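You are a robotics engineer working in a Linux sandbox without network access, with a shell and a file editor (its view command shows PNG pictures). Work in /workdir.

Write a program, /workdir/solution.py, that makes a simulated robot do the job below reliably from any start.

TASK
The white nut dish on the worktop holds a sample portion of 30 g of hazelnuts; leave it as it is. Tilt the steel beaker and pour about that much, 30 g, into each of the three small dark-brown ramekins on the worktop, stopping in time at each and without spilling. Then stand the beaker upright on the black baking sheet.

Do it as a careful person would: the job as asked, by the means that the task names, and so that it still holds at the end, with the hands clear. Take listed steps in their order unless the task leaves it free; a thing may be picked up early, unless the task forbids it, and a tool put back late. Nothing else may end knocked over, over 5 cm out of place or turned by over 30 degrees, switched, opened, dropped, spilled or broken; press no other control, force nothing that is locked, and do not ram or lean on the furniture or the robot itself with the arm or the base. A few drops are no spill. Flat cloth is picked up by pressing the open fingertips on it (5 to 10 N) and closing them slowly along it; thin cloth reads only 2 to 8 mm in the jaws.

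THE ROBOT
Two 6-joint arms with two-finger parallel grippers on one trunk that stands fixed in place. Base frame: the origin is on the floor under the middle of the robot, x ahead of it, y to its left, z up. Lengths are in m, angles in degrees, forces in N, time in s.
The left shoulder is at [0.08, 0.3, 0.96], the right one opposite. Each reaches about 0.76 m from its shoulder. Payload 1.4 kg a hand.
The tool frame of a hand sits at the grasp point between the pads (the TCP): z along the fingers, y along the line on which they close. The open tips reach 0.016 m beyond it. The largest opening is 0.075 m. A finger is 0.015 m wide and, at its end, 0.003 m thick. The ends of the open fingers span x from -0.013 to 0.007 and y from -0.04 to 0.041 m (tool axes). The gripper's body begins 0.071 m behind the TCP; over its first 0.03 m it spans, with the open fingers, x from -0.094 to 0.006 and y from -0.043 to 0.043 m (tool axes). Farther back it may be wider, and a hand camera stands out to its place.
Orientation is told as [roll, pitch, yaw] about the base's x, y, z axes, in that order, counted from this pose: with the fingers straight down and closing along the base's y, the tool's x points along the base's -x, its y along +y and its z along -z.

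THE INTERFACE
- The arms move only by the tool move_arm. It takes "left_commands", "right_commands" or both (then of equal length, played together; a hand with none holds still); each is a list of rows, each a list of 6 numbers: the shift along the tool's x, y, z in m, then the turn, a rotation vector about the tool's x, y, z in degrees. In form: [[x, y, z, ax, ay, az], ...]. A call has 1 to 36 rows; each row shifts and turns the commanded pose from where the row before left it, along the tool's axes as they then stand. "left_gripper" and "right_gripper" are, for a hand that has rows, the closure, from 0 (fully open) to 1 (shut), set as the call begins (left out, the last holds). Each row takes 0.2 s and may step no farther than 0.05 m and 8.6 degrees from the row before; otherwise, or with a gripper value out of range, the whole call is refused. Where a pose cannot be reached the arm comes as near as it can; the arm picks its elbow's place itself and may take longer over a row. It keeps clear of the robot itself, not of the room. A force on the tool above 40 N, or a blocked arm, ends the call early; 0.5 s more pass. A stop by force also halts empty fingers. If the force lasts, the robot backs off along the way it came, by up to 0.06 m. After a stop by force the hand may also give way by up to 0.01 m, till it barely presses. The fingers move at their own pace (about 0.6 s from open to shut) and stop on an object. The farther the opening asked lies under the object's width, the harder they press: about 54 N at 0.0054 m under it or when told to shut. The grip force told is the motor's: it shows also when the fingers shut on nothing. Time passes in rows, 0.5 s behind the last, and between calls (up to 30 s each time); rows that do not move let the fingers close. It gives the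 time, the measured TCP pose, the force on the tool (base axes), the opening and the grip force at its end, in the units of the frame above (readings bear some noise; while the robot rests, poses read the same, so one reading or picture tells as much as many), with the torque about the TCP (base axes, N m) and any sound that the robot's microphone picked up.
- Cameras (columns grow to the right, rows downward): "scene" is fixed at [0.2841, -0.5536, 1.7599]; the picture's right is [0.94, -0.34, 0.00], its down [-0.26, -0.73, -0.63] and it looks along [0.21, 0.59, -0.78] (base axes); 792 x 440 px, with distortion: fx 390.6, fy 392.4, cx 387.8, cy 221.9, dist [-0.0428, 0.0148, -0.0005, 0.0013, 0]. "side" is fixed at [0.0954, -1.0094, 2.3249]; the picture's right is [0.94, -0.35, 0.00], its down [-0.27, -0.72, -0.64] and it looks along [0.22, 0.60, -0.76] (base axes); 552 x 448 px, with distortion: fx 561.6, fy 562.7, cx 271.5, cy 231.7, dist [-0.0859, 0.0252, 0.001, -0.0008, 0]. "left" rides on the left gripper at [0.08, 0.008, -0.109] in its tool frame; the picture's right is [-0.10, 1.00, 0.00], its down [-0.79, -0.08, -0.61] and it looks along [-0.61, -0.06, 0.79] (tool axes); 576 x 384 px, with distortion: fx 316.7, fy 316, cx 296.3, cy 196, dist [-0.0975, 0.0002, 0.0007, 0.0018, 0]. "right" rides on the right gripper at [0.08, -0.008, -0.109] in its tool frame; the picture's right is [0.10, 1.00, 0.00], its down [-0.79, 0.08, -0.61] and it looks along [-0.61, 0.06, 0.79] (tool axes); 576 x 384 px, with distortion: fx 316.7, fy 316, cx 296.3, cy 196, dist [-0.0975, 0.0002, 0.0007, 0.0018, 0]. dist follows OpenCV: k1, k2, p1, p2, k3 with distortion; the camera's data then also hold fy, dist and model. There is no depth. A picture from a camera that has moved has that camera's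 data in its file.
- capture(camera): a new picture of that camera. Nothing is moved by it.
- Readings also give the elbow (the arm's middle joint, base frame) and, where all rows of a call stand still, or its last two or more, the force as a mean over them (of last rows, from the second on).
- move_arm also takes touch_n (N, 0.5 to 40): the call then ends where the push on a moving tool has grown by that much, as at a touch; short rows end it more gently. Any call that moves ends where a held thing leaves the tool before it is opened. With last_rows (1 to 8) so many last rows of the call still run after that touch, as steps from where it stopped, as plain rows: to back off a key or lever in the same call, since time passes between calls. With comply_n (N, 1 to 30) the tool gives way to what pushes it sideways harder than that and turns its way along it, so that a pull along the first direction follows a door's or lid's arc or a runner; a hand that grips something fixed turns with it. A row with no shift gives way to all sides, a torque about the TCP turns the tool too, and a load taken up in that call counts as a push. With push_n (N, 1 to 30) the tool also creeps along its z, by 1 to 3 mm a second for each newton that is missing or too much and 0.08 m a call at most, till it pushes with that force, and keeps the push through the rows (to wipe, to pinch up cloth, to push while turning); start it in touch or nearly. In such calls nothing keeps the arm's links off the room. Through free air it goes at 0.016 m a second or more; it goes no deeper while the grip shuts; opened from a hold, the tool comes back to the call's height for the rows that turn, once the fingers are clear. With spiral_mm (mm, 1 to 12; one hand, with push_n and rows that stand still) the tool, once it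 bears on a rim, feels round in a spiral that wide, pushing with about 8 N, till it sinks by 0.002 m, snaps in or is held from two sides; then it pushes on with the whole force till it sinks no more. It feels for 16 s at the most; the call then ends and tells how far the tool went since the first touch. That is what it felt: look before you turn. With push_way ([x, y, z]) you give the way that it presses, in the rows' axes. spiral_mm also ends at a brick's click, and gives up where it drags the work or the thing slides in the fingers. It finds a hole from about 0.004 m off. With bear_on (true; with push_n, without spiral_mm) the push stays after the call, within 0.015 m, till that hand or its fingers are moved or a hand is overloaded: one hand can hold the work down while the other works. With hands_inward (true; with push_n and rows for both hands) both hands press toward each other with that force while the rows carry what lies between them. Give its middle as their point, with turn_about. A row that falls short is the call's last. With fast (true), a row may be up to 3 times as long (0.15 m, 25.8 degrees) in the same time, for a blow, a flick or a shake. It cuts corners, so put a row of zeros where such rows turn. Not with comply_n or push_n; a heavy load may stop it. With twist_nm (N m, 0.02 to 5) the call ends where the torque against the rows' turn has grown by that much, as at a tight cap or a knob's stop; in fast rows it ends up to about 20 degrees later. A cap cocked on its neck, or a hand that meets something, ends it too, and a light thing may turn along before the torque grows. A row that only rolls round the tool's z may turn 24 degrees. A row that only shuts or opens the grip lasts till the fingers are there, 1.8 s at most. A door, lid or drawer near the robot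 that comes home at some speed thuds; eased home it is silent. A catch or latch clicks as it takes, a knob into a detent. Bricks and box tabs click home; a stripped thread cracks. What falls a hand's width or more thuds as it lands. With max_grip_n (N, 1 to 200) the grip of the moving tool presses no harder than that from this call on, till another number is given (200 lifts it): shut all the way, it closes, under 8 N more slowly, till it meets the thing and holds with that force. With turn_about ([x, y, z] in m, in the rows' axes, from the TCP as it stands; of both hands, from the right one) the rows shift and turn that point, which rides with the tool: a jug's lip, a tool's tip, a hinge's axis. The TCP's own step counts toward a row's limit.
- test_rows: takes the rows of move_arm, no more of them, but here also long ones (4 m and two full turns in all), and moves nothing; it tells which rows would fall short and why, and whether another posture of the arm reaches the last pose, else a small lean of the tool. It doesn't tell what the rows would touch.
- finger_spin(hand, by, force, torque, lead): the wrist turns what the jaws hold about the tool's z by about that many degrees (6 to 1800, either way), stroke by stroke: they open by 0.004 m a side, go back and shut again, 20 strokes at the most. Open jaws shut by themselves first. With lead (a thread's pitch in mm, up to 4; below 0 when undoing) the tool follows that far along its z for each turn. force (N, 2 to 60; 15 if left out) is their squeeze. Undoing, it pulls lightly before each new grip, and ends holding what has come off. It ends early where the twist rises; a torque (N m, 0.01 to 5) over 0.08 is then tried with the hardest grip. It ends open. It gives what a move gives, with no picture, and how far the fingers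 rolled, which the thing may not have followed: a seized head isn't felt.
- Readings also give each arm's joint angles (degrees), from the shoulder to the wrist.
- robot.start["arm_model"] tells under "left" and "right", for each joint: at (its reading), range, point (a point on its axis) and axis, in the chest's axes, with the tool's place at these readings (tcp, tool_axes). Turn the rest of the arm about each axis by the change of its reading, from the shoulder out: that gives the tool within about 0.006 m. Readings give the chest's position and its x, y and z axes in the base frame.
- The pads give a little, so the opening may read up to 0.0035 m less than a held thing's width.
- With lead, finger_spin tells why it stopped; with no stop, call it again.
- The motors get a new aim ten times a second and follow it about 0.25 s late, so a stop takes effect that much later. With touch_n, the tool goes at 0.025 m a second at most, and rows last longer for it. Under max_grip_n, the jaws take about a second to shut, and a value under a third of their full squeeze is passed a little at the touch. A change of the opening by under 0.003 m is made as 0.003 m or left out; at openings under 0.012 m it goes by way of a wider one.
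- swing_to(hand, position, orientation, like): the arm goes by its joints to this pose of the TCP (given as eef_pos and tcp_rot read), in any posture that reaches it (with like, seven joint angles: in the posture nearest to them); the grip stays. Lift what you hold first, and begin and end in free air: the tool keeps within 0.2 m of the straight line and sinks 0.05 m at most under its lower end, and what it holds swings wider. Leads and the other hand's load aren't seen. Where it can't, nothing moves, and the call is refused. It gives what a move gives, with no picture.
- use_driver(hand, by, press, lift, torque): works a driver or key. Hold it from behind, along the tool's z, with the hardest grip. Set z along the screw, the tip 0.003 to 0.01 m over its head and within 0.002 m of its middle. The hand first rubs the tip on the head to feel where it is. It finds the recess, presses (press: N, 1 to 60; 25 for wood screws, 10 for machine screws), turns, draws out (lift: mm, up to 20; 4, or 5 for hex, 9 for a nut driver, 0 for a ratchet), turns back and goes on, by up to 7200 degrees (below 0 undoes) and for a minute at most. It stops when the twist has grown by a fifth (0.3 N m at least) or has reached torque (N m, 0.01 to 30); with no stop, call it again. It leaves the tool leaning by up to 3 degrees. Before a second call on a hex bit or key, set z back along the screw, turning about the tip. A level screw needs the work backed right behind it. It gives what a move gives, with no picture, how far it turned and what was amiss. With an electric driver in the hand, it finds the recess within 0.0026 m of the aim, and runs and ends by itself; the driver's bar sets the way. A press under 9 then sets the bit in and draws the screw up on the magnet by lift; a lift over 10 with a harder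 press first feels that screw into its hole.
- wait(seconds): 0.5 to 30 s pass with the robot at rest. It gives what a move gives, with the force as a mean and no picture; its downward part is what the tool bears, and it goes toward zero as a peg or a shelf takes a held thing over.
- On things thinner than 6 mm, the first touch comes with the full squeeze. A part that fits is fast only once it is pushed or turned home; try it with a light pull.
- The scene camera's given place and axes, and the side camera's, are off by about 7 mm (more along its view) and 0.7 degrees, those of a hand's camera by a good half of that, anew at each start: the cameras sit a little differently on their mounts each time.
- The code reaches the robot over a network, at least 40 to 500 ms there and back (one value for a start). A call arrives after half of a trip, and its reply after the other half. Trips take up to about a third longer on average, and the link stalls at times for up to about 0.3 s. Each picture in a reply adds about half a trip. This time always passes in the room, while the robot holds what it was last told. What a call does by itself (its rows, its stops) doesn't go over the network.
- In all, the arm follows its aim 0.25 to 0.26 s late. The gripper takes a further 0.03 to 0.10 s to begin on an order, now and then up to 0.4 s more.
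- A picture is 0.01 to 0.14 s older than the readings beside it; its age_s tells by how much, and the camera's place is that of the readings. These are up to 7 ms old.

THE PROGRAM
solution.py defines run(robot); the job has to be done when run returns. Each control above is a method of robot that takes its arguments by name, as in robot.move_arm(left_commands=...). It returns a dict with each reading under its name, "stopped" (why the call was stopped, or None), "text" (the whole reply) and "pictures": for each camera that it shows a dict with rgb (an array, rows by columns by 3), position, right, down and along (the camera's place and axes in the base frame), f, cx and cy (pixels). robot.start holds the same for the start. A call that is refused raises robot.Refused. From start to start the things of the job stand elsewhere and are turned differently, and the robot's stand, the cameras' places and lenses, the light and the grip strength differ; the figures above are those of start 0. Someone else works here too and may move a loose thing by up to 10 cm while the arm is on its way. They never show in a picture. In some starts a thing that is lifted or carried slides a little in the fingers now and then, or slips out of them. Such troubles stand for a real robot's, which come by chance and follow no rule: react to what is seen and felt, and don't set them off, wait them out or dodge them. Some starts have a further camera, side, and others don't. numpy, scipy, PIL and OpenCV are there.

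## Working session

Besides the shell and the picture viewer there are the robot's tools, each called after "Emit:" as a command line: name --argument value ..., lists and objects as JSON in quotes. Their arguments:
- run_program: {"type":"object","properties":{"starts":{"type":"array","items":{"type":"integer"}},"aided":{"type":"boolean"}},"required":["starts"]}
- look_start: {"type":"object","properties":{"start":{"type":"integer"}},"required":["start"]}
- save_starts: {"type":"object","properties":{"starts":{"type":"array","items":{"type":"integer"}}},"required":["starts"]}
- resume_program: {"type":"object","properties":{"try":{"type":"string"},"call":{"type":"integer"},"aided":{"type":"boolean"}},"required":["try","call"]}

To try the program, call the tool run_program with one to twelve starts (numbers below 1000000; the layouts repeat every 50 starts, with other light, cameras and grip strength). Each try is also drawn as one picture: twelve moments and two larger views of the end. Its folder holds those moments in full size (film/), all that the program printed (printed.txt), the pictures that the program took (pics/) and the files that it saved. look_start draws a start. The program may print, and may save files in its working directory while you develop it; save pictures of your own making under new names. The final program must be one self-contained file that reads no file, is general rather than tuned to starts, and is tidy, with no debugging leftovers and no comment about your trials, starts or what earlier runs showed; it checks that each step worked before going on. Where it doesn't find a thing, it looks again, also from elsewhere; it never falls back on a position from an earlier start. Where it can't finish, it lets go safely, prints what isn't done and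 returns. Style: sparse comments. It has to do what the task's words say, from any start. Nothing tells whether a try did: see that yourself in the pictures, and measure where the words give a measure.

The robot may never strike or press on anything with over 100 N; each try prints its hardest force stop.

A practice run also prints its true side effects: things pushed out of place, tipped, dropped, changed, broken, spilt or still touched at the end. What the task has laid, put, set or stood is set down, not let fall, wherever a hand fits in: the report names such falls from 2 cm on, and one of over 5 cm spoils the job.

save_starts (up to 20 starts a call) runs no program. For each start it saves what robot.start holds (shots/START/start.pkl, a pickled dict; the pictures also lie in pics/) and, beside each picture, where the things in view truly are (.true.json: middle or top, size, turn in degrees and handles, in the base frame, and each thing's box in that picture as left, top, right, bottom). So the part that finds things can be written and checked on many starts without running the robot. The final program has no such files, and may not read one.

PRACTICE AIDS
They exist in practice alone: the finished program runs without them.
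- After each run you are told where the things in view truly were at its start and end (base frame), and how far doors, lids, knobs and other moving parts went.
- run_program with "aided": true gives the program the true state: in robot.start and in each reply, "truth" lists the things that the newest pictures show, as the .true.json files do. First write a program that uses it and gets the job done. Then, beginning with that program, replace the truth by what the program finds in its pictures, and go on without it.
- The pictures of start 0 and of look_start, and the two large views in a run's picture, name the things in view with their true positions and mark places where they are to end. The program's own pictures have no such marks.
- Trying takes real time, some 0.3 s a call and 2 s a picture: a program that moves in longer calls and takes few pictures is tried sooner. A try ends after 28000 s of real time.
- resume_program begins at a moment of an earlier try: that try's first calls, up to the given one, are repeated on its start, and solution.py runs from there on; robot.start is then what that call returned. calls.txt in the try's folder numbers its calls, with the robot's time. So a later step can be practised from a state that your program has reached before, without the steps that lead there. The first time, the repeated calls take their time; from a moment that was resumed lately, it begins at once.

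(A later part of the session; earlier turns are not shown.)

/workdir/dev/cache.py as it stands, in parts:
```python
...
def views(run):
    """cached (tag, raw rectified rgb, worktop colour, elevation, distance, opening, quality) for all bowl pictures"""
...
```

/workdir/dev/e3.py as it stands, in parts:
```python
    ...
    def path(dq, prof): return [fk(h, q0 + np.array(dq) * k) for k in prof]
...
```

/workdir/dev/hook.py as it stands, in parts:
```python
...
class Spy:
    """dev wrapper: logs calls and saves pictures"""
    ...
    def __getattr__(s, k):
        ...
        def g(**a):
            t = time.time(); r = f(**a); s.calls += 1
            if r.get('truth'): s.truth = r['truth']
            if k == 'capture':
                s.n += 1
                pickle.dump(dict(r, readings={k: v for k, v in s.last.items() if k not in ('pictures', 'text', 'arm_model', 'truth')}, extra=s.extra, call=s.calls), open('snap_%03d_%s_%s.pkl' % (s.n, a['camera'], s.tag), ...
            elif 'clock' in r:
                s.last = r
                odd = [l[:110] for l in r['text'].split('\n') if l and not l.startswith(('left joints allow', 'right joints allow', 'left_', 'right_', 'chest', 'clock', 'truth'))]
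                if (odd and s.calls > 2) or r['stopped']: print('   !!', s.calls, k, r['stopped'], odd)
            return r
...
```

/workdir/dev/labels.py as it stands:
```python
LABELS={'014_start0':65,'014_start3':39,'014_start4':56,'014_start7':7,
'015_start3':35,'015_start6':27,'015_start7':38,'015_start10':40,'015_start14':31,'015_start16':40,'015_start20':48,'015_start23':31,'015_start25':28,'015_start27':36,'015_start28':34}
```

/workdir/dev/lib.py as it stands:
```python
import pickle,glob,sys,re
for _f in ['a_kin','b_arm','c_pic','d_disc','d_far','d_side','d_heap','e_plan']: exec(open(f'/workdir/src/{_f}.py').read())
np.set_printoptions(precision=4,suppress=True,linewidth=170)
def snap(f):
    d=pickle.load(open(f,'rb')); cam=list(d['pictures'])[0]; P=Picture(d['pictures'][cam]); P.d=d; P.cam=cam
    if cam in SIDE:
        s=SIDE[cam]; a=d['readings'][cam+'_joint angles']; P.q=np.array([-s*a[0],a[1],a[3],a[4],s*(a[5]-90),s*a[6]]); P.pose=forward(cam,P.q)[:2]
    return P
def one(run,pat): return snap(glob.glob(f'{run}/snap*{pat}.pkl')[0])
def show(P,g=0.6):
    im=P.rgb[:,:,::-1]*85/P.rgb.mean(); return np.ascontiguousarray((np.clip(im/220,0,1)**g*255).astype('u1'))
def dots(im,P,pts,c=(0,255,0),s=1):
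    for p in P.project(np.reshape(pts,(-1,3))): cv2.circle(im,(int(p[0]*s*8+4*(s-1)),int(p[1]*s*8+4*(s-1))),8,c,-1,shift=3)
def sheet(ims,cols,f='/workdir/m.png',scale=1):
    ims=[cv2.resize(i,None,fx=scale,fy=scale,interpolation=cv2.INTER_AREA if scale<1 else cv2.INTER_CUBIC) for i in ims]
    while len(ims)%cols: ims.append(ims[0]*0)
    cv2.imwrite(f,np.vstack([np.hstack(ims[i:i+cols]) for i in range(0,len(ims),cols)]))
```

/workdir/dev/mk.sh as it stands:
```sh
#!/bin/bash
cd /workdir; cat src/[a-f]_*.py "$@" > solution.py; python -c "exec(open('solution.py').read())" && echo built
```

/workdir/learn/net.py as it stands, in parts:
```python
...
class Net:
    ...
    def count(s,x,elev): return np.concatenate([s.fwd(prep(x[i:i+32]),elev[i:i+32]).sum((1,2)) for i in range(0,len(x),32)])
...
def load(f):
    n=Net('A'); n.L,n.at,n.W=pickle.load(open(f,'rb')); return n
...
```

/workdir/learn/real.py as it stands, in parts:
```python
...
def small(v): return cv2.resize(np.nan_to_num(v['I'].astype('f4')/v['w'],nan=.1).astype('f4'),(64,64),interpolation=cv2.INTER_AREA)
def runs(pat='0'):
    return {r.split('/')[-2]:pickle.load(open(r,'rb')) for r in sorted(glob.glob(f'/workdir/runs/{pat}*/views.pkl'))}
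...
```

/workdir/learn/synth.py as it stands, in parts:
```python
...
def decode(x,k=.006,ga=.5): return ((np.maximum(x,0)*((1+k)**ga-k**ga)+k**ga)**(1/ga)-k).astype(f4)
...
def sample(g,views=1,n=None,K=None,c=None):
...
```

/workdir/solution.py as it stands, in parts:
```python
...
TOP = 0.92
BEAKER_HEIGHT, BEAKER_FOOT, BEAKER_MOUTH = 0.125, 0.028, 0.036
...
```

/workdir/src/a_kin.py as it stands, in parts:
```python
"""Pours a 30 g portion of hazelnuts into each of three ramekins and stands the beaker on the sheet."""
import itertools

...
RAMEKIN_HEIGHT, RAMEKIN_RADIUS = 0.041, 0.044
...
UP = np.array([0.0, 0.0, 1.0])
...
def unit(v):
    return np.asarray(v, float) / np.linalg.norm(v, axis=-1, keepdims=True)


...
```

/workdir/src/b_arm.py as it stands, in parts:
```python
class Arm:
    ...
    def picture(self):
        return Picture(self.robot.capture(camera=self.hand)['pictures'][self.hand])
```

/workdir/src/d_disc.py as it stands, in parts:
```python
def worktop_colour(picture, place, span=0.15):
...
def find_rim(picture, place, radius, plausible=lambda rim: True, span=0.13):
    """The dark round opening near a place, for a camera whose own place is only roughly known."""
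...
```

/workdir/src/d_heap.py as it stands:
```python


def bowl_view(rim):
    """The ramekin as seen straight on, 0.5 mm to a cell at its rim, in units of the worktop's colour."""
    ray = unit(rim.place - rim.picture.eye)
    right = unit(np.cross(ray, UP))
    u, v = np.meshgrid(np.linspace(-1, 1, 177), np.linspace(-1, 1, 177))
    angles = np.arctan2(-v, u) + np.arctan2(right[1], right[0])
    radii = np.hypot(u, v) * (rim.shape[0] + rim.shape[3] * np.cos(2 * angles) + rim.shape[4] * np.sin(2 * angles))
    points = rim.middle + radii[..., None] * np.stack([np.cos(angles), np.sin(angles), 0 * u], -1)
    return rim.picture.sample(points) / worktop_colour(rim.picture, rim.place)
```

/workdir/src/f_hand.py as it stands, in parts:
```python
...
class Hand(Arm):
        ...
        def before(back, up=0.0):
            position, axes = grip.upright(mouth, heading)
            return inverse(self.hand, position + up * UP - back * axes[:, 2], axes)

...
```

```bash
cd /workdir; cat learn/net.py learn/train.py learn/real.py dev/cache.py dev/labels.py learn/gen.py
```

```text
import os; os.environ.setdefault('OPENBLAS_NUM_THREADS','1')
import numpy as np, cv2, pickle
from numpy.lib.stride_tricks import as_strided
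cv2.setNumThreads(1); f4=np.float32
U,V=np.meshgrid(*[(np.arange(64)+.5)/32-1]*2); MASK=(np.hypot(U,V)<.94)[...,None].astype(f4)
MIX=np.array([[.4,1.,0.],[.4,-1.,.7],[.2,0.,-.7]],f4)
def prep(x): return (np.log((np.maximum(x,0)+.03)/.15).astype(f4)@MIX)*MASK
def cols(x,k,s,d):
    p=(d*(k-1)+1-s)//2; x=np.pad(x,((0,0),(p,p),(p,p),(0,0))); b,h,w,c=x.shape; o=(h-d*(k-1)-1)//s+1; t=x.strides
    return as_strided(x,(b,o,o,k,k,c),(t[0],t[1]*s,t[2]*s,t[1]*d,t[2]*d,t[3])).reshape(b*o*o,k*k*c),o
def uncols(gy,W,shape,k,s,d):
    b,h,w,c=shape; p=(d*(k-1)+1-s)//2; o=gy.shape[1]
    if s==1: 
        C,_=cols(gy,k,1,d); return (C@W.reshape(k,k,c,-1)[::-1,::-1].transpose(0,1,3,2).reshape(-1,c)).reshape(shape)
    G=np.zeros((b,h+2*p,w+2*p,c),f4); g2=gy.reshape(-1,gy.shape[-1]); W=W.reshape(k,k,c,-1)
    for i in range(k):
        for j in range(k): G[:,i*d:i*d+o*s:s,j*d:j*d+o*s:s]+=(g2@W[i,j].T).reshape(b,o,o,c)
    return G[:,p:p+h,p:p+w]
u16,v16=np.meshgrid(*[(np.arange(16)+.5)/8-1]*2)
ARCH={'A':[(4,2,1,12),(4,2,1,20),(3,1,1,20),(3,1,2,16),(3,1,3,12)],'B':[(4,2,1,16),(3,1,1,16),(4,2,1,24),(3,1,1,24),(3,1,2,24),(3,1,3,16)]}
class Net:
    def __init__(s,arch,seed=0):
        g=np.random.default_rng(seed); s.L=ARCH[arch]; s.at=[i for i,l in enumerate(s.L) if l[1]==2][-1]+1; s.W=[]; c=3
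        for i,(k,_,_,o) in enumerate(s.L):
            c+=3*(i==s.at); s.W+=[(g.normal(size=(k*k*c,o))*np.sqrt(1.8/(k*k*c))).astype(f4),np.zeros(o,f4)]; c=o
        s.W+=[(g.normal(size=(c,1))*.05).astype(f4),np.zeros(1,f4)]
    def fwd(s,x,elev):
        s.keep=[]; b=len(x)
        for i,(k,st,d,o) in enumerate(s.L):
            if i==s.at: x=np.concatenate([x,np.stack(np.broadcast_arrays(u16,v16,((elev-50)/10)[:,None,None]),-1).astype(f4)],-1)
            C,n=cols(x,k,st,d); y=C@s.W[2*i]; y+=s.W[2*i+1]; m=np.where(y>0,f4(1),f4(.1)); y*=m; s.keep.append((C,x.shape,m)); x=y.reshape(b,n,n,o)
        s.top=x; return ((x@s.W[-2])[...,0]+s.W[-1])*f4(.25)
    def back(s,gd):
        gd=gd*f4(.25); G=[None]*len(s.W); G[-2]=s.top.reshape(-1,s.top.shape[-1]).T@gd.reshape(-1,1); G[-1]=gd.sum()[None]; gy=gd[...,None]*s.W[-2][:,0]
        for i in range(len(s.L))[::-1]:
            C,shape,m=s.keep[i]; k,st,d,o=s.L[i]; g=gy.reshape(-1,o)*m; G[2*i]=C.T@g; G[2*i+1]=g.sum(0)
            if i:
                gy=uncols(g.reshape(gy.shape),s.W[2*i],shape,k,st,d)
                if i==s.at: gy=gy[...,:-3]
        return G
    def count(s,x,elev): return np.concatenate([s.fwd(prep(x[i:i+32]),elev[i:i+32]).sum((1,2)) for i in range(0,len(x),32)])
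    def save(s,f): pickle.dump((s.L,s.at,s.W),open(f,'wb'))
def load(f):
    n=Net('A'); n.L,n.at,n.W=pickle.load(open(f,'rb')); return n
class Adam:
    def __init__(s,W): s.m=[0*w for w in W]; s.v=[0*w for w in W]; s.t=0; s.norm=None
    def step(s,W,G,lr,wd=.02):
        s.t+=1; n=np.sqrt(sum((g*g).sum() for g in G)); s.norm=n if s.norm is None else .98*s.norm+.02*min(n,2*s.norm); k=min(1,2*s.norm/n)
        for w,g,m,v in zip(W,G,s.m,s.v):
            g=g*k; m+=.1*(g-m); v+=.005*(g*g-v); w-=(lr*(m/(1-.9**s.t)/(np.sqrt(v/(1-.995**s.t))+1e-8)+wd*w)).astype(f4)
import sys,time,glob; sys.path.insert(0,'/workdir/learn')
from net import *
class Data:
    def __init__(s,seeds):
        s.X=[np.load(f'/workdir/learn/x{k}.npy',mmap_mode='r') for k in seeds]; Z=[np.load(f'/workdir/learn/y{k}.npz') for k in seeds]; s.D=[z['D'] for z in Z]; s.Y=[z['Y'] for z in Z]
        g=np.random.default_rng(0); z=g.normal(size=(600,64,3)).astype(f4)*.6+g.normal(size=(600,64,1)).astype(f4)*.8; z=np.tile(z,(1,1,1))
        s.noise=cv2.GaussianBlur(g.normal(size=(700,700,3)).astype(f4)*.6+g.normal(size=(700,700,1)).astype(f4)*.8,(0,0),.55)*1.7; s.lut=((np.arange(256)/255)**2*2.6).astype(f4)
    def grain(s,g,x,level):
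        for im in x:
            i,j=g.integers(0,636,2); im+=s.noise[i:i+64,j:j+64]*f4(level*np.exp(g.normal()*.55))+f4(g.normal()*.003+.002)
        return x
    def batch(s,g,b,test=False):
        k=0 if test else g.integers(len(s.X)); i=np.arange(test-1,test-1+b) if test else np.sort(g.integers(1000,len(s.Y[k]),b))
        x=s.lut[s.X[k][i]]; D=s.D[k][i].astype(f4); Y=s.Y[k][i]
        if not test:
            f=g.random(b)<.3; x[f]=x[f,:,::-1]; D[f]=D[f,:,::-1]; x*=np.exp(g.normal(size=(b,1,1,1))*.07+g.normal(size=(b,1,1,3))*.03).astype(f4)
        return s.grain(g,x,.0048),Y[:,1]+g.normal(size=b).astype(f4)*1.5,Y[:,0],D
def synth_grad(d,n,D,wd):
    e=d.sum((1,2))-n; sc=1+n/16; return (2*wd*(d-D)/np.sqrt(sc)[:,None,None]+(np.clip(e/sc,-1.5,1.5)/sc)[:,None,None]).astype(f4)
def test(net,data):
    g=np.random.default_rng(0); x,el,n,_=data.batch(g,1000,1); e=net.count(x,el)-n; m=(n>19)&(n<37)
    return 'synth 20-36: bias %.2f sd %.2f | <8: %.2f'%(e[m].mean(),e[m].std(),np.sqrt(np.mean(e[n<8]**2)))
if __name__=='__main__':
    arch,steps,out=sys.argv[1],int(sys.argv[2]),sys.argv[3]; data=Data([int(a) for a in sys.argv[4].split(',')]); net=load(arch) if arch.endswith('.pkl') else Net(arch); opt=Adam(net.W); g=np.random.default_rng(steps); t=time.time(); b=16
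    print(sum(w.size for w in net.W),'weights')
    for it in range(steps):
        x,el,n,D=data.batch(g,b); d=net.fwd(prep(x),el); f=it/steps
        opt.step(net.W,net.back(synth_grad(d,n,D,6*(1-.7*f))/b),2e-3*min(1,(it+1)/300)*(.01+.99*(1-f)))
        if (it+1)%(steps//10)==0: print(it+1,int(time.time()-t),test(net,data),flush=True); net.save(out)
import glob,pickle,re,os,numpy as np,cv2
def small(v): return cv2.resize(np.nan_to_num(v['I'].astype('f4')/v['w'],nan=.1).astype('f4'),(64,64),interpolation=cv2.INTER_AREA)
def runs(pat='0'):
    return {r.split('/')[-2]:pickle.load(open(r,'rb')) for r in sorted(glob.glob(f'/workdir/runs/{pat}*/views.pkl'))}
def empties():
    out=[]
    for name,V in runs().items():
        for tag in sorted({v['tag'] for v in V if re.search('empty|E',v['tag'])}):
            W=[v for v in V if v['tag']==tag]; I=np.mean([v['I'].astype('f4')/v['w'] for v in W],0)
            if np.isnan(I[np.hypot(*np.meshgrid(*[np.linspace(-1,1,177)]*2))<.95]).any() or W[0]['q']<.85 or not .19<W[0]['dist']<.26: continue
            out.append((cv2.resize(np.nan_to_num(I,nan=.6).astype('f4'),(88,88),interpolation=cv2.INTER_AREA),W[0]['elev'],name,tag))
    return out
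if __name__=='__main__':
    E=empties(); pickle.dump(E,open('/workdir/learn/empties.pkl','wb')); print(len(E))
    X=[cv2.putText(np.ascontiguousarray((np.clip(e[0]/.8,0,1)**.6*255).astype('u1')[...,::-1]),e[2][1:3]+'_'+e[2][9:]+e[3][0],(0,10),0,.35,(255,0,0)) for e in E]
    while len(X)%17: X.append(X[0]*0)
    cv2.imwrite('/workdir/m.png',np.vstack([np.hstack(X[i:i+17]) for i in range(0,len(X),17)]))
exec(open('/workdir/dev/lib.py').read())
import os
def views(run):
    """cached (tag, raw rectified rgb, worktop colour, elevation, distance, opening, quality) for all bowl pictures"""
    c=run+'/views.pkl'
    if os.path.exists(c): return pickle.load(open(c,'rb'))
    out=[]
    for f in sorted(glob.glob(run+'/snap*')):
        tag=f.split('_',3)[-1].split('_',2)[-1][:-4] if 0 else os.path.basename(f)[:-4].split('_',3)[3]
        if not re.match(r'(\d_)?(empty|t\d|E|F)',tag): continue
        P=snap(f)
        if P.cam not in SIDE: continue
        guess=P.d['extra'] if P.d.get('extra') is not None else P.eye+.22*unit(np.array([-SIDE[P.cam]*.6,-.22,1])@P.axes)
        r=find_rim(P,guess,RAMEKIN_RADIUS,span=0.05)
        if r is None: print('no rim',f); continue
        w=worktop_colour(P,r.place); d=r.place-P.eye
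        e=np.hypot(*r.shape[3:]); 
        out.append(dict(tag=tag,I=(bowl_view(r)*w).astype('f2'),w=w,elev=np.degrees(np.arcsin(-unit(d)[2])),dist=np.linalg.norm(d),open=P.d['readings'][P.cam+'_opening'],q=r.quality,shape=r.shape,place=r.place,eye=P.eye,cam=P.cam,file=f))
    pickle.dump(out,open(c,'wb')); return out
if __name__=='__main__':
    from multiprocessing import Pool
    with Pool(2) as p: p.map(views,sorted(glob.glob('/workdir/runs/'+sys.argv[1]+'*')))
LABELS={'014_start0':65,'014_start3':39,'014_start4':56,'014_start7':7,
'015_start3':35,'015_start6':27,'015_start7':38,'015_start10':40,'015_start14':31,'015_start16':40,'015_start20':48,'015_start23':31,'015_start25':28,'015_start27':36,'015_start28':34}
import sys; sys.path.insert(0,'/workdir/learn')
from synth import *
seed,N=int(sys.argv[1]),int(sys.argv[2]); g=np.random.default_rng(seed)
X=np.lib.format.open_memmap(f'x{seed}.npy','w+','u1',(N,64,64,3)); D=np.zeros((N,16,16),'f2'); Y=np.zeros((N,2),'f4'); t=(np.arange(16)+.5)/8-1; i=0
while i<N:
    n,out=sample(g,2)
    for im,elev,uv,cc in out[:N-i]:
        X[i]=np.rint(np.sqrt(np.clip(im/2.6,0,1))*255); Y[i]=n,elev
        if n:
            r=np.hypot(*uv.T); uv=uv*np.minimum(1,.88/np.maximum(r,1e-6))[:,None]
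            a,b=[np.exp(-.5*((t-uv[:,k,None])/.11)**2) for k in (0,1)]; D[i]=(b/b.sum(1,keepdims=True)).T@(a/a.sum(1,keepdims=True))
        i+=1
X.flush(); np.savez(f'y{seed}.npz',D=D,Y=Y)
```

```bash
cd /workdir; python - <<'E'
import sys; sys.path.insert(0,'learn')
from real import *
R=runs()
for k,V in R.items(): print(k,len(V),' '.join(v['tag'] for v in V)[:150], '|', V[-1]['tag'] if V else '')
E
cat dev/g5.py; cat learn/a.log learn/b.log
```

```text
014_start0 16 empty empty t86 t89 t92 t94 t95 t96 t97 t98 t99 t100 t101 t102 t103 t104 | t104
014_start3 16 empty empty t86 t89 t92 t94 t95 t96 t97 t98 t99 t100 t101 t102 t103 t104 | t104
014_start4 16 empty empty t86 t89 t92 t94 t95 t96 t97 t98 t99 t100 t101 t102 t103 t104 | t104
014_start7 16 empty empty t86 t89 t92 t94 t95 t96 t97 t98 t99 t100 t101 t102 t103 t104 | t104
015_start10 20 Ea Eb Ec empty empty t90 t93 t96 t99 t101 t103 t105 F F Fa Fa Fb Fb Fc Fc | Fc
015_start14 21 Ea Eb Ec empty empty t90 t93 t96 t99 t101 t103 t105 t106 F F Fa Fa Fb Fb Fc Fc | Fc
015_start16 22 Ea Eb Ec empty empty t90 t93 t96 t99 t101 t103 t104 t105 t106 F F Fa Fa Fb Fb Fc Fc | Fc
015_start17 25 Ea Eb Ec empty empty t90 t93 t96 t99 t102 t104 t105 t106 t107 t108 t109 t110 F F Fa Fa Fb Fb Fc Fc | Fc
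015_start20 24 Ea Eb Ec empty empty t90 t93 t96 t99 t101 t102 t103 t104 t105 t106 t107 F F Fa Fa Fb Fb Fc Fc | Fc
015_start23 21 Ea Eb Ec empty empty t90 t92 t94 t96 t98 t100 t102 t103 F F Fa Fa Fb Fb Fc Fc | Fc
015_start25 20 Ea Eb Ec empty empty t90 t93 t96 t98 t100 t102 t103 F F Fa Fa Fb Fb Fc Fc | Fc
015_start27 20 Ea Eb Ec empty empty t90 t93 t96 t99 t101 t103 t105 F F Fa Fa Fb Fb Fc Fc | Fc
015_start28 21 Ea Eb Ec empty empty t90 t93 t96 t99 t102 t104 t105 t106 F F Fa Fa Fb Fb Fc Fc | Fc
015_start3 22 Ea Eb Ec empty empty t90 t93 t96 t98 t100 t103 t105 t106 t107 F F Fa Fa Fb Fb Fc Fc | Fc
015_start6 22 Ea Eb Ec empty empty t90 t93 t96 t99 t101 t104 t106 t108 t109 F F Fa Fa Fb Fb Fc Fc | Fc
015_start7 24 Ea Eb Ec empty empty t90 t93 t96 t99 t102 t105 t107 t108 t109 t110 t111 F F Fa Fa Fb Fb Fc Fc | Fc
016_start10 37 0_empty 0_empty 0_t93.0 0_t95.0 0_t97.0 0_t98.0 0_t98.0 0_t98.0 0_t98.5 0_t98.5 0_F 0_F 1_empty 1_empty 1_t96.5 1_t97.5 1_t98.5 1_t98.5 1_t99.0 1_t99. | 2_F
016_start14 37 0_empty 0_empty 0_t93.0 0_t95.0 0_t96.0 0_t97.0 0_t97.0 0_t97.0 0_t97.5 0_t97.5 0_t98.0 0_F 0_F 1_empty 1_empty 1_t96.0 1_t97.0 1_t98.0 1_t99.0 1_t100 | 2_F
016_start16 41 0_empty 0_empty 0_t93.0 0_t95.0 0_t97.0 0_t99.0 0_t101.0 0_t102.0 0_t102.0 0_t102.0 0_t102.5 0_F 0_F 1_empty 1_empty 1_t100.5 1_t101.5 1_t102.5 1_t103 | 2_F
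016_start17 0  | 
016_start20 42 0_empty 0_empty 0_t93.0 0_t95.0 0_t97.0 0_t98.0 0_t99.0 0_t99.0 0_t99.5 0_t99.5 0_t100.0 0_t100.5 0_t100.5 0_F 0_F 1_empty 1_empty 1_t98.5 1_t99.5 1_t | 2_F
016_start23 51 0_empty 0_empty 0_t93.0 0_t95.0 0_t97.0 0_t98.0 0_t99.0 0_t99.0 0_t99.0 0_t99.5 0_t100.0 0_F 0_F 1_empty 1_empty 1_t98.0 1_t99.0 1_t100.0 1_t101.0 1_t | 2_F
016_start25 43 0_empty 0_empty 0_t93.0 0_t95.0 0_t96.0 0_t97.0 0_t97.0 0_t97.5 0_t97.5 0_t97.5 0_t98.0 0_t98.5 0_t99.0 0_t99.5 0_t100.0 0_F 0_F 1_empty 1_empty 1_t98 | 2_F
016_start27 52 0_empty 0_empty 0_t93.0 0_t95.0 0_t97.0 0_t98.0 0_t99.0 0_t100.0 0_t101.0 0_t102.0 0_t103.0 0_t103.5 0_t104.0 0_t104.5 0_t105.5 0_F 0_F 1_empty 1_empt | 2_F
016_start28 38 0_empty 0_empty 0_t93.0 0_t95.0 0_t97.0 0_t99.0 0_t101.0 0_t102.0 0_t103.0 0_t103.0 0_F 0_F 1_empty 1_empty 1_t101.0 1_t102.0 1_t103.0 1_t104.0 1_t104 | 2_F
016_start3 44 0_empty 0_empty 0_t93.0 0_t94.0 0_t95.0 0_t96.0 0_t97.0 0_t97.0 0_t97.0 0_t97.0 0_t97.5 0_t98.0 0_t98.5 0_t99.0 0_t99.5 0_t100.0 0_F 0_F 1_empty 1_emp | 2_F
016_start6 46 0_empty 0_empty 0_t93.0 0_t95.0 0_t97.0 0_t99.0 0_t101.0 0_t102.0 0_t103.0 0_t103.5 0_t103.5 0_F 0_F 1_empty 1_empty 1_t101.5 1_t102.5 1_t103.5 1_t104 | 2_F
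016_start7 45 0_empty 0_empty 0_t93.0 0_t95.0 0_t97.0 0_t99.0 0_t101.0 0_t103.0 0_t105.0 0_t106.0 0_t106.0 0_t106.0 0_t106.5 0_t107.0 0_t107.5 0_t108.0 0_t108.5 0_t | 2_F
017_start10 34 0_empty 0_empty 0_t86.0 0_t88.0 0_t88.0 0_t89.0 0_t90.0 0_t91.0 0_t91.0 0_t92.0 0_t92.0 0_t93.0 0_F 0_F 1_empty 1_empty 1_t92.0 1_t92.0 1_t93.0 1_t93. | 2_F
017_start14 35 0_empty 0_empty 0_t86.0 0_t86.0 0_t86.0 0_t87.0 0_t88.0 0_t89.0 0_t90.0 0_t91.0 0_t91.0 0_t91.0 0_F 0_F 1_empty 1_empty 1_t90.0 1_t91.0 1_t92.0 1_t93. | 2_F
017_start16 36 0_empty 0_empty 0_t86.0 0_t88.0 0_t88.0 0_t88.0 0_t89.0 0_t89.0 0_t90.0 0_t90.0 0_t91.0 0_t92.0 0_t93.0 0_t94.0 0_F 0_F 1_empty 1_empty 1_t93.0 1_t93. | 2_F
017_start20 41 0_empty 0_empty 0_t86.0 0_t88.0 0_t88.0 0_t89.0 0_t90.0 0_t91.0 0_t91.0 0_t92.0 0_t92.0 0_F 0_F 1_empty 1_empty 1_t91.0 1_t91.0 1_t92.0 1_t93.0 1_t93. | 2_F
017_start24 0  | 
017_start25 35 0_empty 0_empty 0_t86.0 0_t88.0 0_t90.0 0_t90.0 0_t90.0 0_t91.0 0_t92.0 0_t92.0 0_F 0_F 1_empty 1_empty 1_t91.0 1_t91.0 1_t91.0 1_t91.0 1_t92.0 1_F 1_ | 2_F
017_start28 36 0_empty 0_empty 0_t86.0 0_t88.0 0_t90.0 0_t92.0 0_t92.0 0_t92.0 0_t93.0 0_t93.0 0_t93.0 0_F 0_F 1_empty 1_empty 1_t92.0 1_t93.0 1_t94.0 1_t94.0 1_t95. | 2_F
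017_start29 0  | 
017_start32 38 0_empty 0_empty 0_t86.0 0_t88.0 0_t90.0 0_t90.0 0_t91.0 0_t91.0 0_t92.0 0_t93.0 0_F 0_F 1_empty 1_empty 1_t92.0 1_t92.0 1_t93.0 1_t93.0 1_t94.0 1_t95. | 2_F
017_start38 36 0_empty 0_empty 0_t86.0 0_t88.0 0_t90.0 0_t90.0 0_t90.0 0_t91.0 0_t92.0 0_t93.0 0_t93.0 0_F 0_F 1_empty 1_empty 1_t92.0 1_t92.0 1_t93.0 1_t93.0 1_t93. | 2_F
017_start4 38 0_empty 0_empty 0_t86.0 0_t88.0 0_t90.0 0_t90.0 0_t91.0 0_t91.0 0_t92.0 0_t93.0 0_t94.0 0_t95.0 0_t96.0 0_t97.0 0_t98.0 0_t99.0 0_F 1_empty 1_empty 1_ | 2_F
017_start6 40 0_empty 0_empty 0_t86.0 0_t88.0 0_t90.0 0_t92.0 0_t94.0 0_t95.0 0_t95.0 0_t96.0 0_t96.0 0_t96.0 0_t97.0 0_t98.0 0_F 0_F 1_empty 1_empty 1_t97.0 1_t97. | 2_F
def run(robot):
    robot = Spy(robot); L, A = Hand(robot, 'left'), Hand(robot, 'right')
    L.go(PARKED); A.go(PARKED)
    b = np.array(things(robot, 'steel beaker')[0]['centre']); rams = [np.array(t['centre']) for t in things(robot, 'ramekin')]
    S = things(robot, 'small baking sheet')[0]; sheet = Sheet(S['centre'], S['yaw'])
    A.go(READY); mouth = A.see_beaker(b); hd, room = approach('right', mouth, POURING_GRIP, rams, sheet); print(mouth, b, hd, room)
    f = A.follow
    def spy(*a, **k):
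        try: f(*a, **k)
        finally: print(np.round(a[0][-1], 1), A.measured, robot.last['right_contact_force'], A.opening, robot.last['right_eef_pos'])
    A.follow = spy
    try: A.pick(mouth, hd, POURING_GRIP)
    except Trouble as e: print(e, robot.last['text'][:300])
    robot.capture(camera='right'); robot.capture(camera='scene')
    L.go(np.array([60, -25, 100, 45, 0, 0.])); note(robot, L, 'left out')
    r = robot.move_arm(left_commands=[[0, 0, .04, 0, 0, 0]] * 12); print(r['text'][:260], r['left_eef_pos'])
    L.take(robot.move_arm(left_commands=[[0, 0, -.04, 0, 0, 0]] * 12)); note(robot, L, 'back')
    p, R = L.command
    r = robot.swing_to(hand='left', position=p.tolist(), orientation=Rotation.from_matrix(R @ FINGERS_DOWN).as_euler('xyz', degrees=True).tolist(), like=r['left_joint angles']); L.take(r); note(robot, L, 'swung')
    r = robot.swing_to(hand='left', position=p.tolist(), orientation=Rotation.from_matrix(R @ FINGERS_DOWN).as_euler('xyz', degrees=True).tolist()); L.take(r); note(robot, L, 'swung')
    L.go(np.array([0, -40, 128, 58, 0, 0.])); note(robot, L, 'parked'); print(L.pose[0])
13257 weights
3000 67 synth 20-36: bias 1.62 sd 3.97 | <8: 2.10
6000 134 synth 20-36: bias -0.52 sd 3.49 | <8: 1.81
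9000 223 synth 20-36: bias -0.20 sd 3.12 | <8: 1.33
23825 weights
2000 95 synth 20-36: bias 1.09 sd 3.81 | <8: 2.05
4000 207 synth 20-36: bias 2.30 sd 3.44 | <8: 1.66
```

```bash
cd /workdir; cat > learn/ev.py <<'E'
import sys; sys.path.insert(0,'/workdir/learn')
from net import *; from real import *
exec(open('/workdir/dev/labels.py').read())
L16={6:27,10:32,14:24,16:34,20:34,25:36,28:33}; L17={4:189,20:102,6:86,10:92,14:74,16:105,25:73,28:86,38:106,32:73}
R=runs()
def groups():
    """(name, grams, [list of views per ramekin])"""
    G=[]
    for k,g in LABELS.items():
        V=R[k]; G.append((k,g,[[v for v in V if v['tag'] in ('F','Fa','Fb','Fc')] or V[-1:]]))
    for s,g in L16.items(): G.append((f'016_{s}',g,[[v for v in R[f'016_start{s}'] if v['tag']=='2_F']]))
    for s,g in L17.items(): G.append((f'017_{s}',g,[[v for v in R[f'017_start{s}'] if v['tag']==f'{k}_F'] for k in range(3)]))
    return G
def cnt(net,V): return net.count(np.array([small(v) for v in V]),np.array([v['elev'] for v in V],f4))*1.08
if __name__=='__main__':
    nets=[load(f) for f in sys.argv[1:]]; np.set_printoptions(precision=1,suppress=True,linewidth=170); E=[]
    for name,g,parts in groups():
        c=[[cnt(n,p) for p in parts] for n in nets]; tot=[sum(x.mean() for x in cc) for cc in c]
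        print(name,g,np.array(tot),'|',*c[0]); 
        if g<120: E.append(np.array(tot)/g)
    print(np.mean(E,0).round(3).tolist(),np.std(E,0).round(3).tolist())
    V=[v for k in R for v in R[k] if re.search('empty|E',v['tag'])]
    for n in nets: c=cnt(n,V); print('empty',np.percentile(c,[0,5,50,95,100]))
E
python learn/ev.py learn/a.pkl learn/b.pkl
```

```text
014_start0 65 [52.3 51.6] | [52.3]
014_start3 39 [27.  28.9] | [27.]
014_start4 56 [41.2 41.6] | [41.2]
014_start7 7 [8.1 8.2] | [8.1]
015_start3 35 [28.4 28.5] | [27.1 27.1 30.1 30.8 28.8 28.6 27.6 26.8]
015_start6 27 [24.5 26.2] | [23.5 23.8 26.4 26.  23.3 23.  24.8 25.5]
015_start7 38 [32.1 34.2] | [32.9 34.4 33.9 32.5 31.  30.3 31.6 30.3]
015_start10 40 [30.2 30.3] | [30.1 30.3 30.8 30.5 28.5 26.7 32.2 32.5]
015_start14 31 [28.1 28.6] | [27.9 28.1 27.9 27.4 28.9 29.  28.  27.8]
015_start16 40 [36.6 36.3] | [35.8 35.6 37.  36.8 37.3 36.9 36.1 36.9]
015_start20 48 [36.2 37.6] | [35.6 37.8 35.4 37.  34.8 36.1 35.2 37.9]
015_start23 31 [24.7 25.3] | [25.3 24.5 23.3 23.4 26.2 26.5 24.1 24.4]
015_start25 28 [21.4 22.1] | [21.5 19.6 20.6 19.9 22.3 22.4 23.2 21.3]
015_start27 36 [27.5 27.8] | [29.5 29.3 27.5 29.7 29.2 28.2 24.2 22.6]
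015_start28 34 [31.2 32.6] | [29.8 30.6 33.4 30.8 31.4 31.5 31.  30.9]
016_6 27 [24.7 27.9] | [24.6 24.8]
016_10 32 [22.1 23.1] | [22.7 21.4]
016_14 24 [20.5 21.1] | [19.6 21.4]
016_16 34 [31.1 31. ] | [31.1 31. ]
016_20 34 [23.6 23.9] | [23.2 24. ]
016_25 36 [28.4 30.5] | [28.7 28.2]
016_28 33 [25.3 22.9] | [25.7 25. ]
017_4 189 [144.1 153.3] | [78.6] [40.8 40.7] [24.7 24.8]
017_20 102 [83.6 86.8] | [28.7 30.6] [30.3 31.1] [23.8 22.8]
017_6 86 [80.1 85.8] | [29.9 28.9] [26.7 26.5] [23.8 24.3]
017_10 92 [70.1 76.5] | [30.7 30.2] [17.6 17.6] [22. 22.]
017_14 74 [70.4 72.4] | [23.4 23.1] [23.9 23.4] [23.6 23.4]
017_16 105 [ 97.8 100.4] | [36.6 35.2] [26.8 26.9] [34.6 35.5]
017_25 73 [63.3 65.7] | [22.3 22.5] [13.3 14.6] [26.2 27.7]
017_28 86 [75.4 76.5] | [20.6 20.9] [29.7 29.3] [25.1 25.3]
017_38 106 [ 94.3 102. ] | [33.9 34.1] [25.1 22.3] [36.1 37. ]
017_32 73 [65.6 72.4] | [19.9 19.4] [29.7 29.1] [16.5 16.5]
[0.8410000205039978, 0.8709999918937683] [0.09700000286102295, 0.10899999737739563]
empty [-0.   0.1  0.4  1.   2.8]
empty [0.5 0.5 0.7 1.4 2.9]
```

```bash
cd /workdir; df -h . | tail -1
cat > learn/heap_head.py <<'E'


def bowl_view(rim):
    """The ramekin as seen straight on, in units of the worktop's colour."""
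    ray = unit(rim.place - rim.picture.eye)
    right = unit(np.cross(ray, UP))
    u, v = np.meshgrid(np.linspace(-1, 1, 177), np.linspace(-1, 1, 177))
    angles = np.arctan2(-v, u) + np.arctan2(right[1], right[0])
    radii = np.hypot(u, v) * (rim.shape[0] + rim.shape[3] * np.cos(2 * angles) + rim.shape[4] * np.sin(2 * angles))
    points = rim.middle + radii[..., None] * np.stack([np.cos(angles), np.sin(angles), 0 * u], -1)
    return rim.picture.sample(points) / worktop_colour(rim.picture, rim.place)


def grams_in(rim):
    """The grams of nuts in a ramekin, as a small convolutional network counts them."""
    def cells(count):
        return np.meshgrid(*[(np.arange(count) + 0.5) * 2 / count - 1] * 2)

    view = cv2.resize(np.nan_to_num(bowl_view(rim), nan=0.1).astype(np.float32), (64, 64), interpolation=cv2.INTER_AREA)
    x = np.log((view + 0.03) / 0.15) @ [[0.4, 1, 0], [0.4, -1, 0.7], [0.2, 0, -0.7]] * (np.hypot(*cells(64)) < 0.94)[..., None]
    elevation = np.degrees(np.arcsin(unit(rim.picture.eye - rim.place)[2]))
    weights = np.frombuffer(base64.b85decode(''.join(NET_WEIGHTS.split())), np.int8) / 127
    for number, (size, stride, gap, outputs, scale) in enumerate(NET_LAYERS):
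        if number == 2:
            x = np.dstack([x, *cells(16), np.full((16, 16), elevation / 10 - 5)])
        reach = gap * (size - 1) + 1
        x = np.pad(x, [((reach - stride) // 2,) * 2] * 2 + [(0, 0)])
        patches = np.lib.stride_tricks.sliding_window_view(x, (reach, reach), (0, 1))[::stride, ::stride, :, ::gap, ::gap]
        kernel, bias, weights = np.split(weights, [patches[0, 0].size * outputs, (patches[0, 0].size + 1) * outputs])
        y = scale * (patches.reshape(*patches.shape[:2], -1) @ kernel.reshape(-1, outputs) + bias)
        x = np.maximum(y, 0.1 * y)
    return max(float(y.sum()), 0.0)
E
cat > learn/build.py <<'E'
"""build.py net.pkl gain -> src/d_heap.py and src/f_zz_weights.py"""
import sys,base64,textwrap; sys.path.insert(0,'/workdir/learn')
from net import *
net=load(sys.argv[1]); gain=float(sys.argv[2]); L=list(net.L)+[(1,1,1,1)]; W=[w.astype('f8') for w in net.W]; W[-2]*=.25*1.08*gain; W[-1]*=.25*1.08*gain
out=[];layers=[]
for i,(k,s,d,o) in enumerate(L):
    w=W[2*i].reshape(k,k,-1,o).transpose(2,0,1,3).reshape(-1,o); a=np.vstack([w,W[2*i+1]])
    if i<len(L)-1:   # equalise channels, fold into the next layer
        c=np.abs(a).max(0); c=np.maximum(c/c.max(),.05); a=a/c
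        kn=L[i+1][0]; nx=W[2*i+2].reshape(kn*kn,-1,L[i+1][3]); nx[:,:o]*=c[:,None]; W[2*i+2]=nx.reshape(-1,L[i+1][3])
    sc=float('%.4g'%(np.abs(a).max()*1.001)); out.append(np.rint(a/sc*127).astype('i1').ravel()); layers.append((k,s,d,o,sc))
txt=base64.b85encode(np.concatenate(out).tobytes()).decode()
open('/workdir/src/d_heap.py','w').write(open('/workdir/learn/heap_head.py').read().replace('number == 2','number == %d'%net.at))
open('/workdir/src/f_zz_weights.py','w').write('\n\n# The nut counter: kernel size, stride, dilation, outputs and weight scale of each layer, then the weights as bytes.\n\nNET_LAYERS = (\n'+''.join('    %r,\n'%(l,) for l in layers)+')\nNET_WEIGHTS = """\n'+'\n'.join(txt[i:i+120] for i in range(0,len(txt),120))+'\n"""\n')
E
sed -i 's/^import itertools/import base64\nimport itertools/' src/a_kin.py
cp learn/a.pkl learn/a0.pkl; python learn/build.py learn/a0.pkl 1.19
sed -i "s/'d_heap','e_plan'\]/'d_heap','e_plan','f_zz_weights']/" dev/lib.py
python - <<'E'
exec(open('/workdir/dev/lib.py').read())
sys.path.insert(0,'learn'); import net as N, real
n=N.load('learn/a0.pkl')
V=pickle.load(open('runs/017_start20/views.pkl','rb'))
for v in V[::4]:
    P=snap(v['file']); r=find_rim(P,v['place'],RAMEKIN_RADIUS,span=.05)
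    print(v['tag'],round(grams_in(r),2),(n.count(real.small(v)[None],np.array([v['elev']],'f4'))*1.08*1.19).round(2))
E
cat learn/a.log
```

```text
/dev/vda        252G  5.1G   77G   7% /
0_empty 0.94 [0.96]
0_t88.0 7.9 [7.83]
0_t91.0 16.08 [16.06]
0_F 36.61 [36.47]
1_t91.0 8.46 [8.46]
1_t94.0 27.73 [27.6]
1_F 36.12 [36.1]
2_t93.0 4.95 [5.04]
2_t94.0 9.68 [9.61]
2_t96.0 18.97 [19.08]
2_F 27.04 [27.11]
13257 weights
3000 67 synth 20-36: bias 1.62 sd 3.97 | <8: 2.10
6000 134 synth 20-36: bias -0.52 sd 3.49 | <8: 1.81
9000 223 synth 20-36: bias -0.20 sd 3.12 | <8: 1.33
```

```bash
cd /workdir; cat > dev/w1.py <<'E'


real_run = run
AFTER = None
def run(robot):
    spy = Spy(robot); state = {}
    def wrap(cls, name, before=None, after=None):
        f = getattr(cls, name)
        def g(self, *a, **k):
            if before: before(self, *a, **k)
            r = f(self, *a, **k)
            if after: after(self, r, *a, **k)
            return r
        setattr(cls, name, g)
    def tag(t, extra=None): spy.tag, spy.extra = t, extra
    def mm(v): return (1000 * np.asarray(v)).round().astype(int).tolist()
    def at(): return 'c%d t%.0f' % (spy.calls, spy.last['clock'])
    def gr(h): return 'open %.1f swing %.0f mouth %s' % (1000 * h.opening, h.grip.swing, mm(h.grip.mouth))
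    wrap(Job, '__init__', after=lambda j, r, *a: state.update(job=j, k=9, seq=[]))
    wrap(Job, 'look_around', lambda j: tag('far'), lambda j, r: print('far', at(), mm(j.ramekins), mm(j.beaker), mm(j.sheet.middle), j.sheet.yaw))
    wrap(Hand, 'see_beaker', lambda h, p: tag('beaker', np.r_[p[:2], TOP + BEAKER_HEIGHT + h.rise]))
    wrap(Hand, 'see_standing', lambda h, m: tag('standing', m))
    wrap(Hand, 'see_sheet', lambda h, p: tag('sheet', np.r_[p[:2], TOP + h.rise]))
    wrap(Hand, 'see_held', lambda h: setattr(spy, 'grip', (h.grip.mouth.copy(), h.grip.axis.copy())))
    wrap(Hand, 'pick', after=lambda h, r, m, hd, g: print('pick', h.hand, at(), mm(m), 'stretch %.2f rise %.3f load %.2f' % (g.stretch, h.rise, h.load), gr(h)))
    wrap(Hand, 'put', lambda h, m, hd: (tag('put'), state.update(g=gr(h))), lambda h, r, m, hd: print('put', h.hand, at(), mm(m), mm(r - m), state['g']))
    wrap(Hand, 'see_ramekin', lambda h, p, arrived=False: tag('%d_%s' % (state['k'], 't%d' % state['tilt'] if arrived else 'first'), p))
    wrap(Hand, 'shake', lambda h, rim, st, tilt, stroke: state.update(tilt=tilt, stance=st))
    wrap(Hand, 'portion', after=lambda h, r, rim: state['seq'].append('%s:%.0f' % (state.get('tilt', ''), r)))
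    wrap(Job, 'fill', lambda j, h, k: state.update(k=k, seq=[], tilt=''), lambda j, r, h, k: print('fill', k, h.hand, at(), state.get('stance'), ' '.join(state['seq']), gr(h)))
    real_run(spy)
    print('end', at(), 'real %.0f' % (time.time() - spy.t0))
    if AFTER: AFTER(spy, state['job'])
E
sed -i "s/extra=s.extra, call=s.calls)/extra=s.extra, call=s.calls, grip=s.__dict__.get('grip'))/" dev/hook.py
dev/mk.sh dev/hook.py dev/w1.py
```

```text
built
```

Emit:
run_program --starts '[6,1,5]' --aided true

```text
start 6: the program ran to its end; ended at 191 s after 96 calls; force stops 0; side effects: none; picture: runs/019_start6/film.png
truly, at the start (base frame, m): steel beaker middle [0.609, -0.034, 0.983], turned -12.0 degrees; ramekin middle [0.464, 0.008, 0.941], turned 52.0 degrees; ramekin middle [0.427, 0.244, 0.941], turned 16.0 degrees; ramekin middle [0.631, 0.121, 0.941], turned -6.0 degrees; small baking sheet middle [0.466, -0.279, 0.929], turned 0.0 degrees; bowl cupboard drawer middle [0.599, 0.25, 0.792], slid to 0.0 (shut 0.0, open 0.41); front right hob knob middle [0.391, 0.66, 0.805], turned to -0.0 degrees (shut 0.0, open 240.0)
truly, at the end (base frame, m): steel beaker middle [0.477, -0.292, 0.987], turned -44.0 degrees; ramekin middle [0.464, 0.008, 0.941], turned 52.0 degrees; ramekin middle [0.427, 0.244, 0.941], turned 16.0 degrees; ramekin middle [0.631, 0.121, 0.941], turned -6.0 degrees; small baking sheet middle [0.466, -0.279, 0.929], turned 0.0 degrees; front right hob knob middle [0.391, 0.66, 0.805], turned to -0.0 degrees (shut 0.0, open 240.0); food box cupboard drawer middle [0.6, -0.265, 0.793], slid to 0.0 (shut 0.0, open 0.41); bowl cupboard drawer middle [0.599, 0.25, 0.792], slid to 0.0 (shut 0.0, open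 0.41)
truly, parts that move: bowl cupboard drawer slides from 0 (shut) to 410 (open) mm: 0 at the start, 0 to 0 on the way, 0 at the end; front right hob knob turns from 0 (shut) to 240 (open) degrees: -0 at the start, -0 to -0 on the way, -0 at the end; food box cupboard drawer slides from 0 (shut) to 410 (open) mm: 0 at the start, 0 to 0 on the way, 0 at the end; switch turns from 0 (shut) to 14 (open) degrees: 0 at the start, 0 to 0 on the way, 0 at the end; lid turns from 0 (shut) to 82 (open) degrees: -0 at the start, -0 to -0 on the way, -0 at the end
far c4 t4 [[457, -1], [419, 235], [622, 113]] [601, -40] [465, -290] 0
pick right c14 t20 [615, -36, 1044] stretch 0.00 rise 0.001 load 0.30 open 68.9 swing 0 mouth [-40, 0, -14]
fill 2 right c46 t89 (15, 10) :1 83.0:1 85.0:1 87.0:5 87.0:5 88.0:7 88.0:11 88.0:13 89.0:14 90.0:17 90.0:18 91.0:19 92.0:22 92.0:27 92.0:29 open 68.6 swing -2 mouth [-38, 1, -16]
fill 1 right c68 t136 (15, 10) :1 91.0:4 91.0:11 91.0:11 92.0:12 93.0:17 93.0:18 94.0:24 94.0:26 95.0:34 open 68.6 swing -3 mouth [-38, 1, -15]
fill 0 right c82 t168 (15, 10) :1 94.0:0 96.0:1 98.0:13 98.0:20 98.0:22 99.0:34 open 68.4 swing -2 mouth [-38, 1, -15]
put right c93 t184 [468, -291, 1046] [3, -1, 2] open 68.6 swing -2 mouth [-38, 1, -15]
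Estimated portions: 34 g, 34 g, 29 g
end c96 t191 real 967

start 1: the program ran to its end; ended at 349 s after 204 calls; force stops 0; side effects: spilled 7 ml or g; something was spilt; picture: runs/019_start1/film.png
truly, at the start (base frame, m): steel beaker middle [0.709, -0.105, 0.983], turned 147.0 degrees; ramekin middle [0.484, 0.067, 0.941], turned 107.0 degrees; ramekin middle [0.643, 0.257, 0.941], turned -47.0 degrees; ramekin middle [0.674, 0.101, 0.941], turned 160.0 degrees; small baking sheet middle [0.611, -0.32, 0.93], turned 88.0 degrees; bowl cupboard drawer middle [0.649, 0.3, 0.792], slid to 0.0 (shut 0.0, open 0.41); food box cupboard drawer middle [0.65, -0.215, 0.793], slid to 0.0 (shut 0.0, open 0.41)
truly, at the end (base frame, m): steel beaker middle [0.619, -0.321, 0.988], turned 119.0 degrees; ramekin middle [0.484, 0.067, 0.941], turned 107.0 degrees; ramekin middle [0.643, 0.257, 0.941], turned -47.0 degrees; ramekin middle [0.675, 0.101, 0.941], turned 161.0 degrees; small baking sheet middle [0.611, -0.32, 0.93], turned 88.0 degrees
truly, parts that move: bowl cupboard drawer slides from 0 (shut) to 410 (open) mm: 0 at the start, 0 to 0 on the way, 0 at the end; food box cupboard drawer slides from 0 (shut) to 410 (open) mm: 0 at the start, 0 to 0 on the way, 0 at the end; switch turns from 0 (shut) to 14 (open) degrees: 0 at the start, 0 to 0 on the way, 0 at the end; lid turns from 0 (shut) to 82 (open) degrees: -0 at the start, -0 to -0 on the way, -0 at the end
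far c4 t3 [[474, 72], [632, 263], [665, 106]] [699, -95] [605, -305] 90
   !! 17 move_arm stopped in row 5 (right hand): the held thing left the tool; the commanded pose is now the measured one ['stopped in row 5 (right hand): the held thing left the tool; the commanded pose is now the measured one']
Looking again: the right arm was stopped: stopped in row 5 (right hand): the held thing left the tool; the commanded pose is now the measured one.
far c22 t29 [[474, 73], [632, 263], [665, 106]] [694, -99] [605, -305] 90
   !! 33 move_arm stopped in row 5 (right hand): the held thing left the tool; the commanded pose is now the measured one ['stopped in row 5 (right hand): the held thing left the tool; the commanded pose is now the measured one']
Looking again: the right arm was stopped: stopped in row 5 (right hand): the held thing left the tool; the commanded pose is now the measured one.
far c38 t54 [[474, 72], [632, 263], [665, 107]] [686, -106] [605, -305] 90
pick right c51 t74 [698, -115, 1052] stretch 0.00 rise 0.014 load 0.23 open 64.4 swing -0 mouth [-39, 0, -15]
fill 2 right c85 t145 (15, 10) :1 83.0:1 85.0:1 87.0:1 89.0:1 91.0:2 93.0:2 95.0:5 95.0:5 96.0:10 96.0:12 97.0:12 98.0:16 98.0:21 98.0:26 98.0:31 open 62.5 swing 16 mouth [-33, -3, -38]
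fill 0 right c87 t148 (15, 10) :0 open 62.5 swing 20 mouth [-32, -4, -41]
put right c97 t162 [502, -105, 1059] [-1, 8, -4] open 62.5 swing 20 mouth [-32, -4, -41]
pick left c110 t183 [515, -94, 1030] stretch 0.00 rise -0.010 load 0.23 open 68.1 swing 0 mouth [-41, 0, -13]
fill 0 left c140 t240 (15, 10) :1 85.0879196517359:0 87.0879196517359:0 89.0879196517359:0 91.0879196517359:1 93.0879196517359:5 93.0879196517359:19 93.0879196517359:21 93.0879196517359:24 93.0879196517359:23 94.0879196517359:25 95.0879196517359:29 open 62.4 swing -1 mouth [-49, 1, -8]
fill 1 left c164 t288 (15, 10) :1 94.0879196517359:10 94.0879196517359:12 95.0879196517359:17 95.0879196517359:18 96.0879196517359:21 96.0879196517359:23 96.0879196517359:25 97.0879196517359:22 98.0879196517359:29 open 60.7 swing 9 mouth [-46, 2, -8]
put left c175 t303 [502, -105, 1035] [-6, -2, 0] open 60.7 swing 9 mouth [-46, 2, -8]
pick right c190 t326 [492, -115, 1051] stretch 0.00 rise 0.011 load 0.21 open 66.0 swing -1 mouth [-36, 0, -14]
put right c201 t341 [618, -323, 1056] [8, -1, 8] open 65.9 swing -1 mouth [-35, -2, -12]
Estimated portions: 29 g, 29 g, 31 g
end c204 t349 real 1623

start 5: the program ran to its end; ended at 261 s after 135 calls; force stops 0; side effects: none; picture: runs/019_start5/film.png
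truly, at the start (base frame, m): steel beaker middle [0.767, -0.083, 0.983], turned 59.0 degrees; ramekin middle [0.516, 0.029, 0.941], turned -121.0 degrees; ramekin middle [0.59, 0.241, 0.941], turned 123.0 degrees; ramekin middle [0.721, 0.112, 0.941], turned 69.0 degrees; small baking sheet middle [0.714, -0.336, 0.93], turned 154.0 degrees; food box cupboard drawer middle [0.7, -0.265, 0.793], slid to 0.0 (shut 0.0, open 0.41); bowl cupboard drawer middle [0.699, 0.25, 0.792], slid to 0.0 (shut 0.0, open 0.41)
truly, at the end (base frame, m): steel beaker middle [0.723, -0.323, 0.987], turned 41.0 degrees; ramekin middle [0.516, 0.029, 0.941], turned -121.0 degrees; ramekin middle [0.59, 0.241, 0.941], turned 123.0 degrees; ramekin middle [0.721, 0.112, 0.941], turned 69.0 degrees; small baking sheet middle [0.714, -0.336, 0.93], turned 154.0 degrees; front right hob knob middle [0.491, 0.66, 0.805], turned to -0.0 degrees (shut 0.0, open 240.0)
truly, parts that move: food box cupboard drawer slides from 0 (shut) to 410 (open) mm: 0 at the start, 0 to 0 on the way, 0 at the end; bowl cupboard drawer slides from 0 (shut) to 410 (open) mm: 0 at the start, 0 to 0 on the way, 0 at the end; front right hob knob turns from 0 (shut) to 240 (open) degrees: -0 at the start, -0 to -0 on the way, -0 at the end; switch turns from 0 (shut) to 14 (open) degrees: 0 at the start, 0 to 0 on the way, 0 at the end; lid turns from 0 (shut) to 82 (open) degrees: -0 at the start, -0 to -0 on the way, -0 at the end; lid turns from 0 (shut) to 82 (open) degrees: -0 at the start, -0 to -0 on the way, -0 at the end
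far c4 t4 [[523, 39], [595, 249], [727, 122]] [778, -73] [725, -325] 155
pick right c16 t26 [773, -78, 1049] stretch 0.70 rise 0.015 load 0.25 open 71.0 swing -0 mouth [-17, 0, 16]
put right c26 t40 [519, -120, 1060] [0, 6, -3] open 71.0 swing -0 mouth [-17, 0, 16]
pick left c39 t63 [528, -131, 1046] stretch 0.00 rise 0.002 load 0.26 open 64.0 swing 0 mouth [-39, 0, -14]
fill 2 left c70 t133 (15, 10) :0 83.0:0 85.0:0 87.0:1 89.0:1 91.0:1 93.0:7 93.0:8 94.0:18 94.0:15 95.0:21 95.0:21 96.0:23 97.0:31 open 63.5 swing -3 mouth [-44, 3, -10]
fill 1 left c87 t173 (15, 10) :0 96.0:10 96.0:13 96.0:22 96.0:22 97.0:21 98.0:22 99.0:31 open 63.5 swing -2 mouth [-43, 2, -10]
fill 0 left c99 t198 (15, 10) :0 98.0:0 100.0:15 100.0:24 100.0:31 open 63.5 swing -2 mouth [-43, 3, -11]
put left c108 t212 [535, -120, 1047] [-6, -10, 1] open 63.5 swing -2 mouth [-43, 3, -11]
pick right c121 t236 [523, -117, 1043] stretch 0.00 rise 0.007 load 0.22 open 68.8 swing -0 mouth [-38, 0, -15]
put right c132 t253 [721, -331, 1052] [13, 7, 9] open 68.5 swing 0 mouth [-33, -2, -19]
Estimated portions: 31 g, 31 g, 31 g
end c135 t261 real 1174
```

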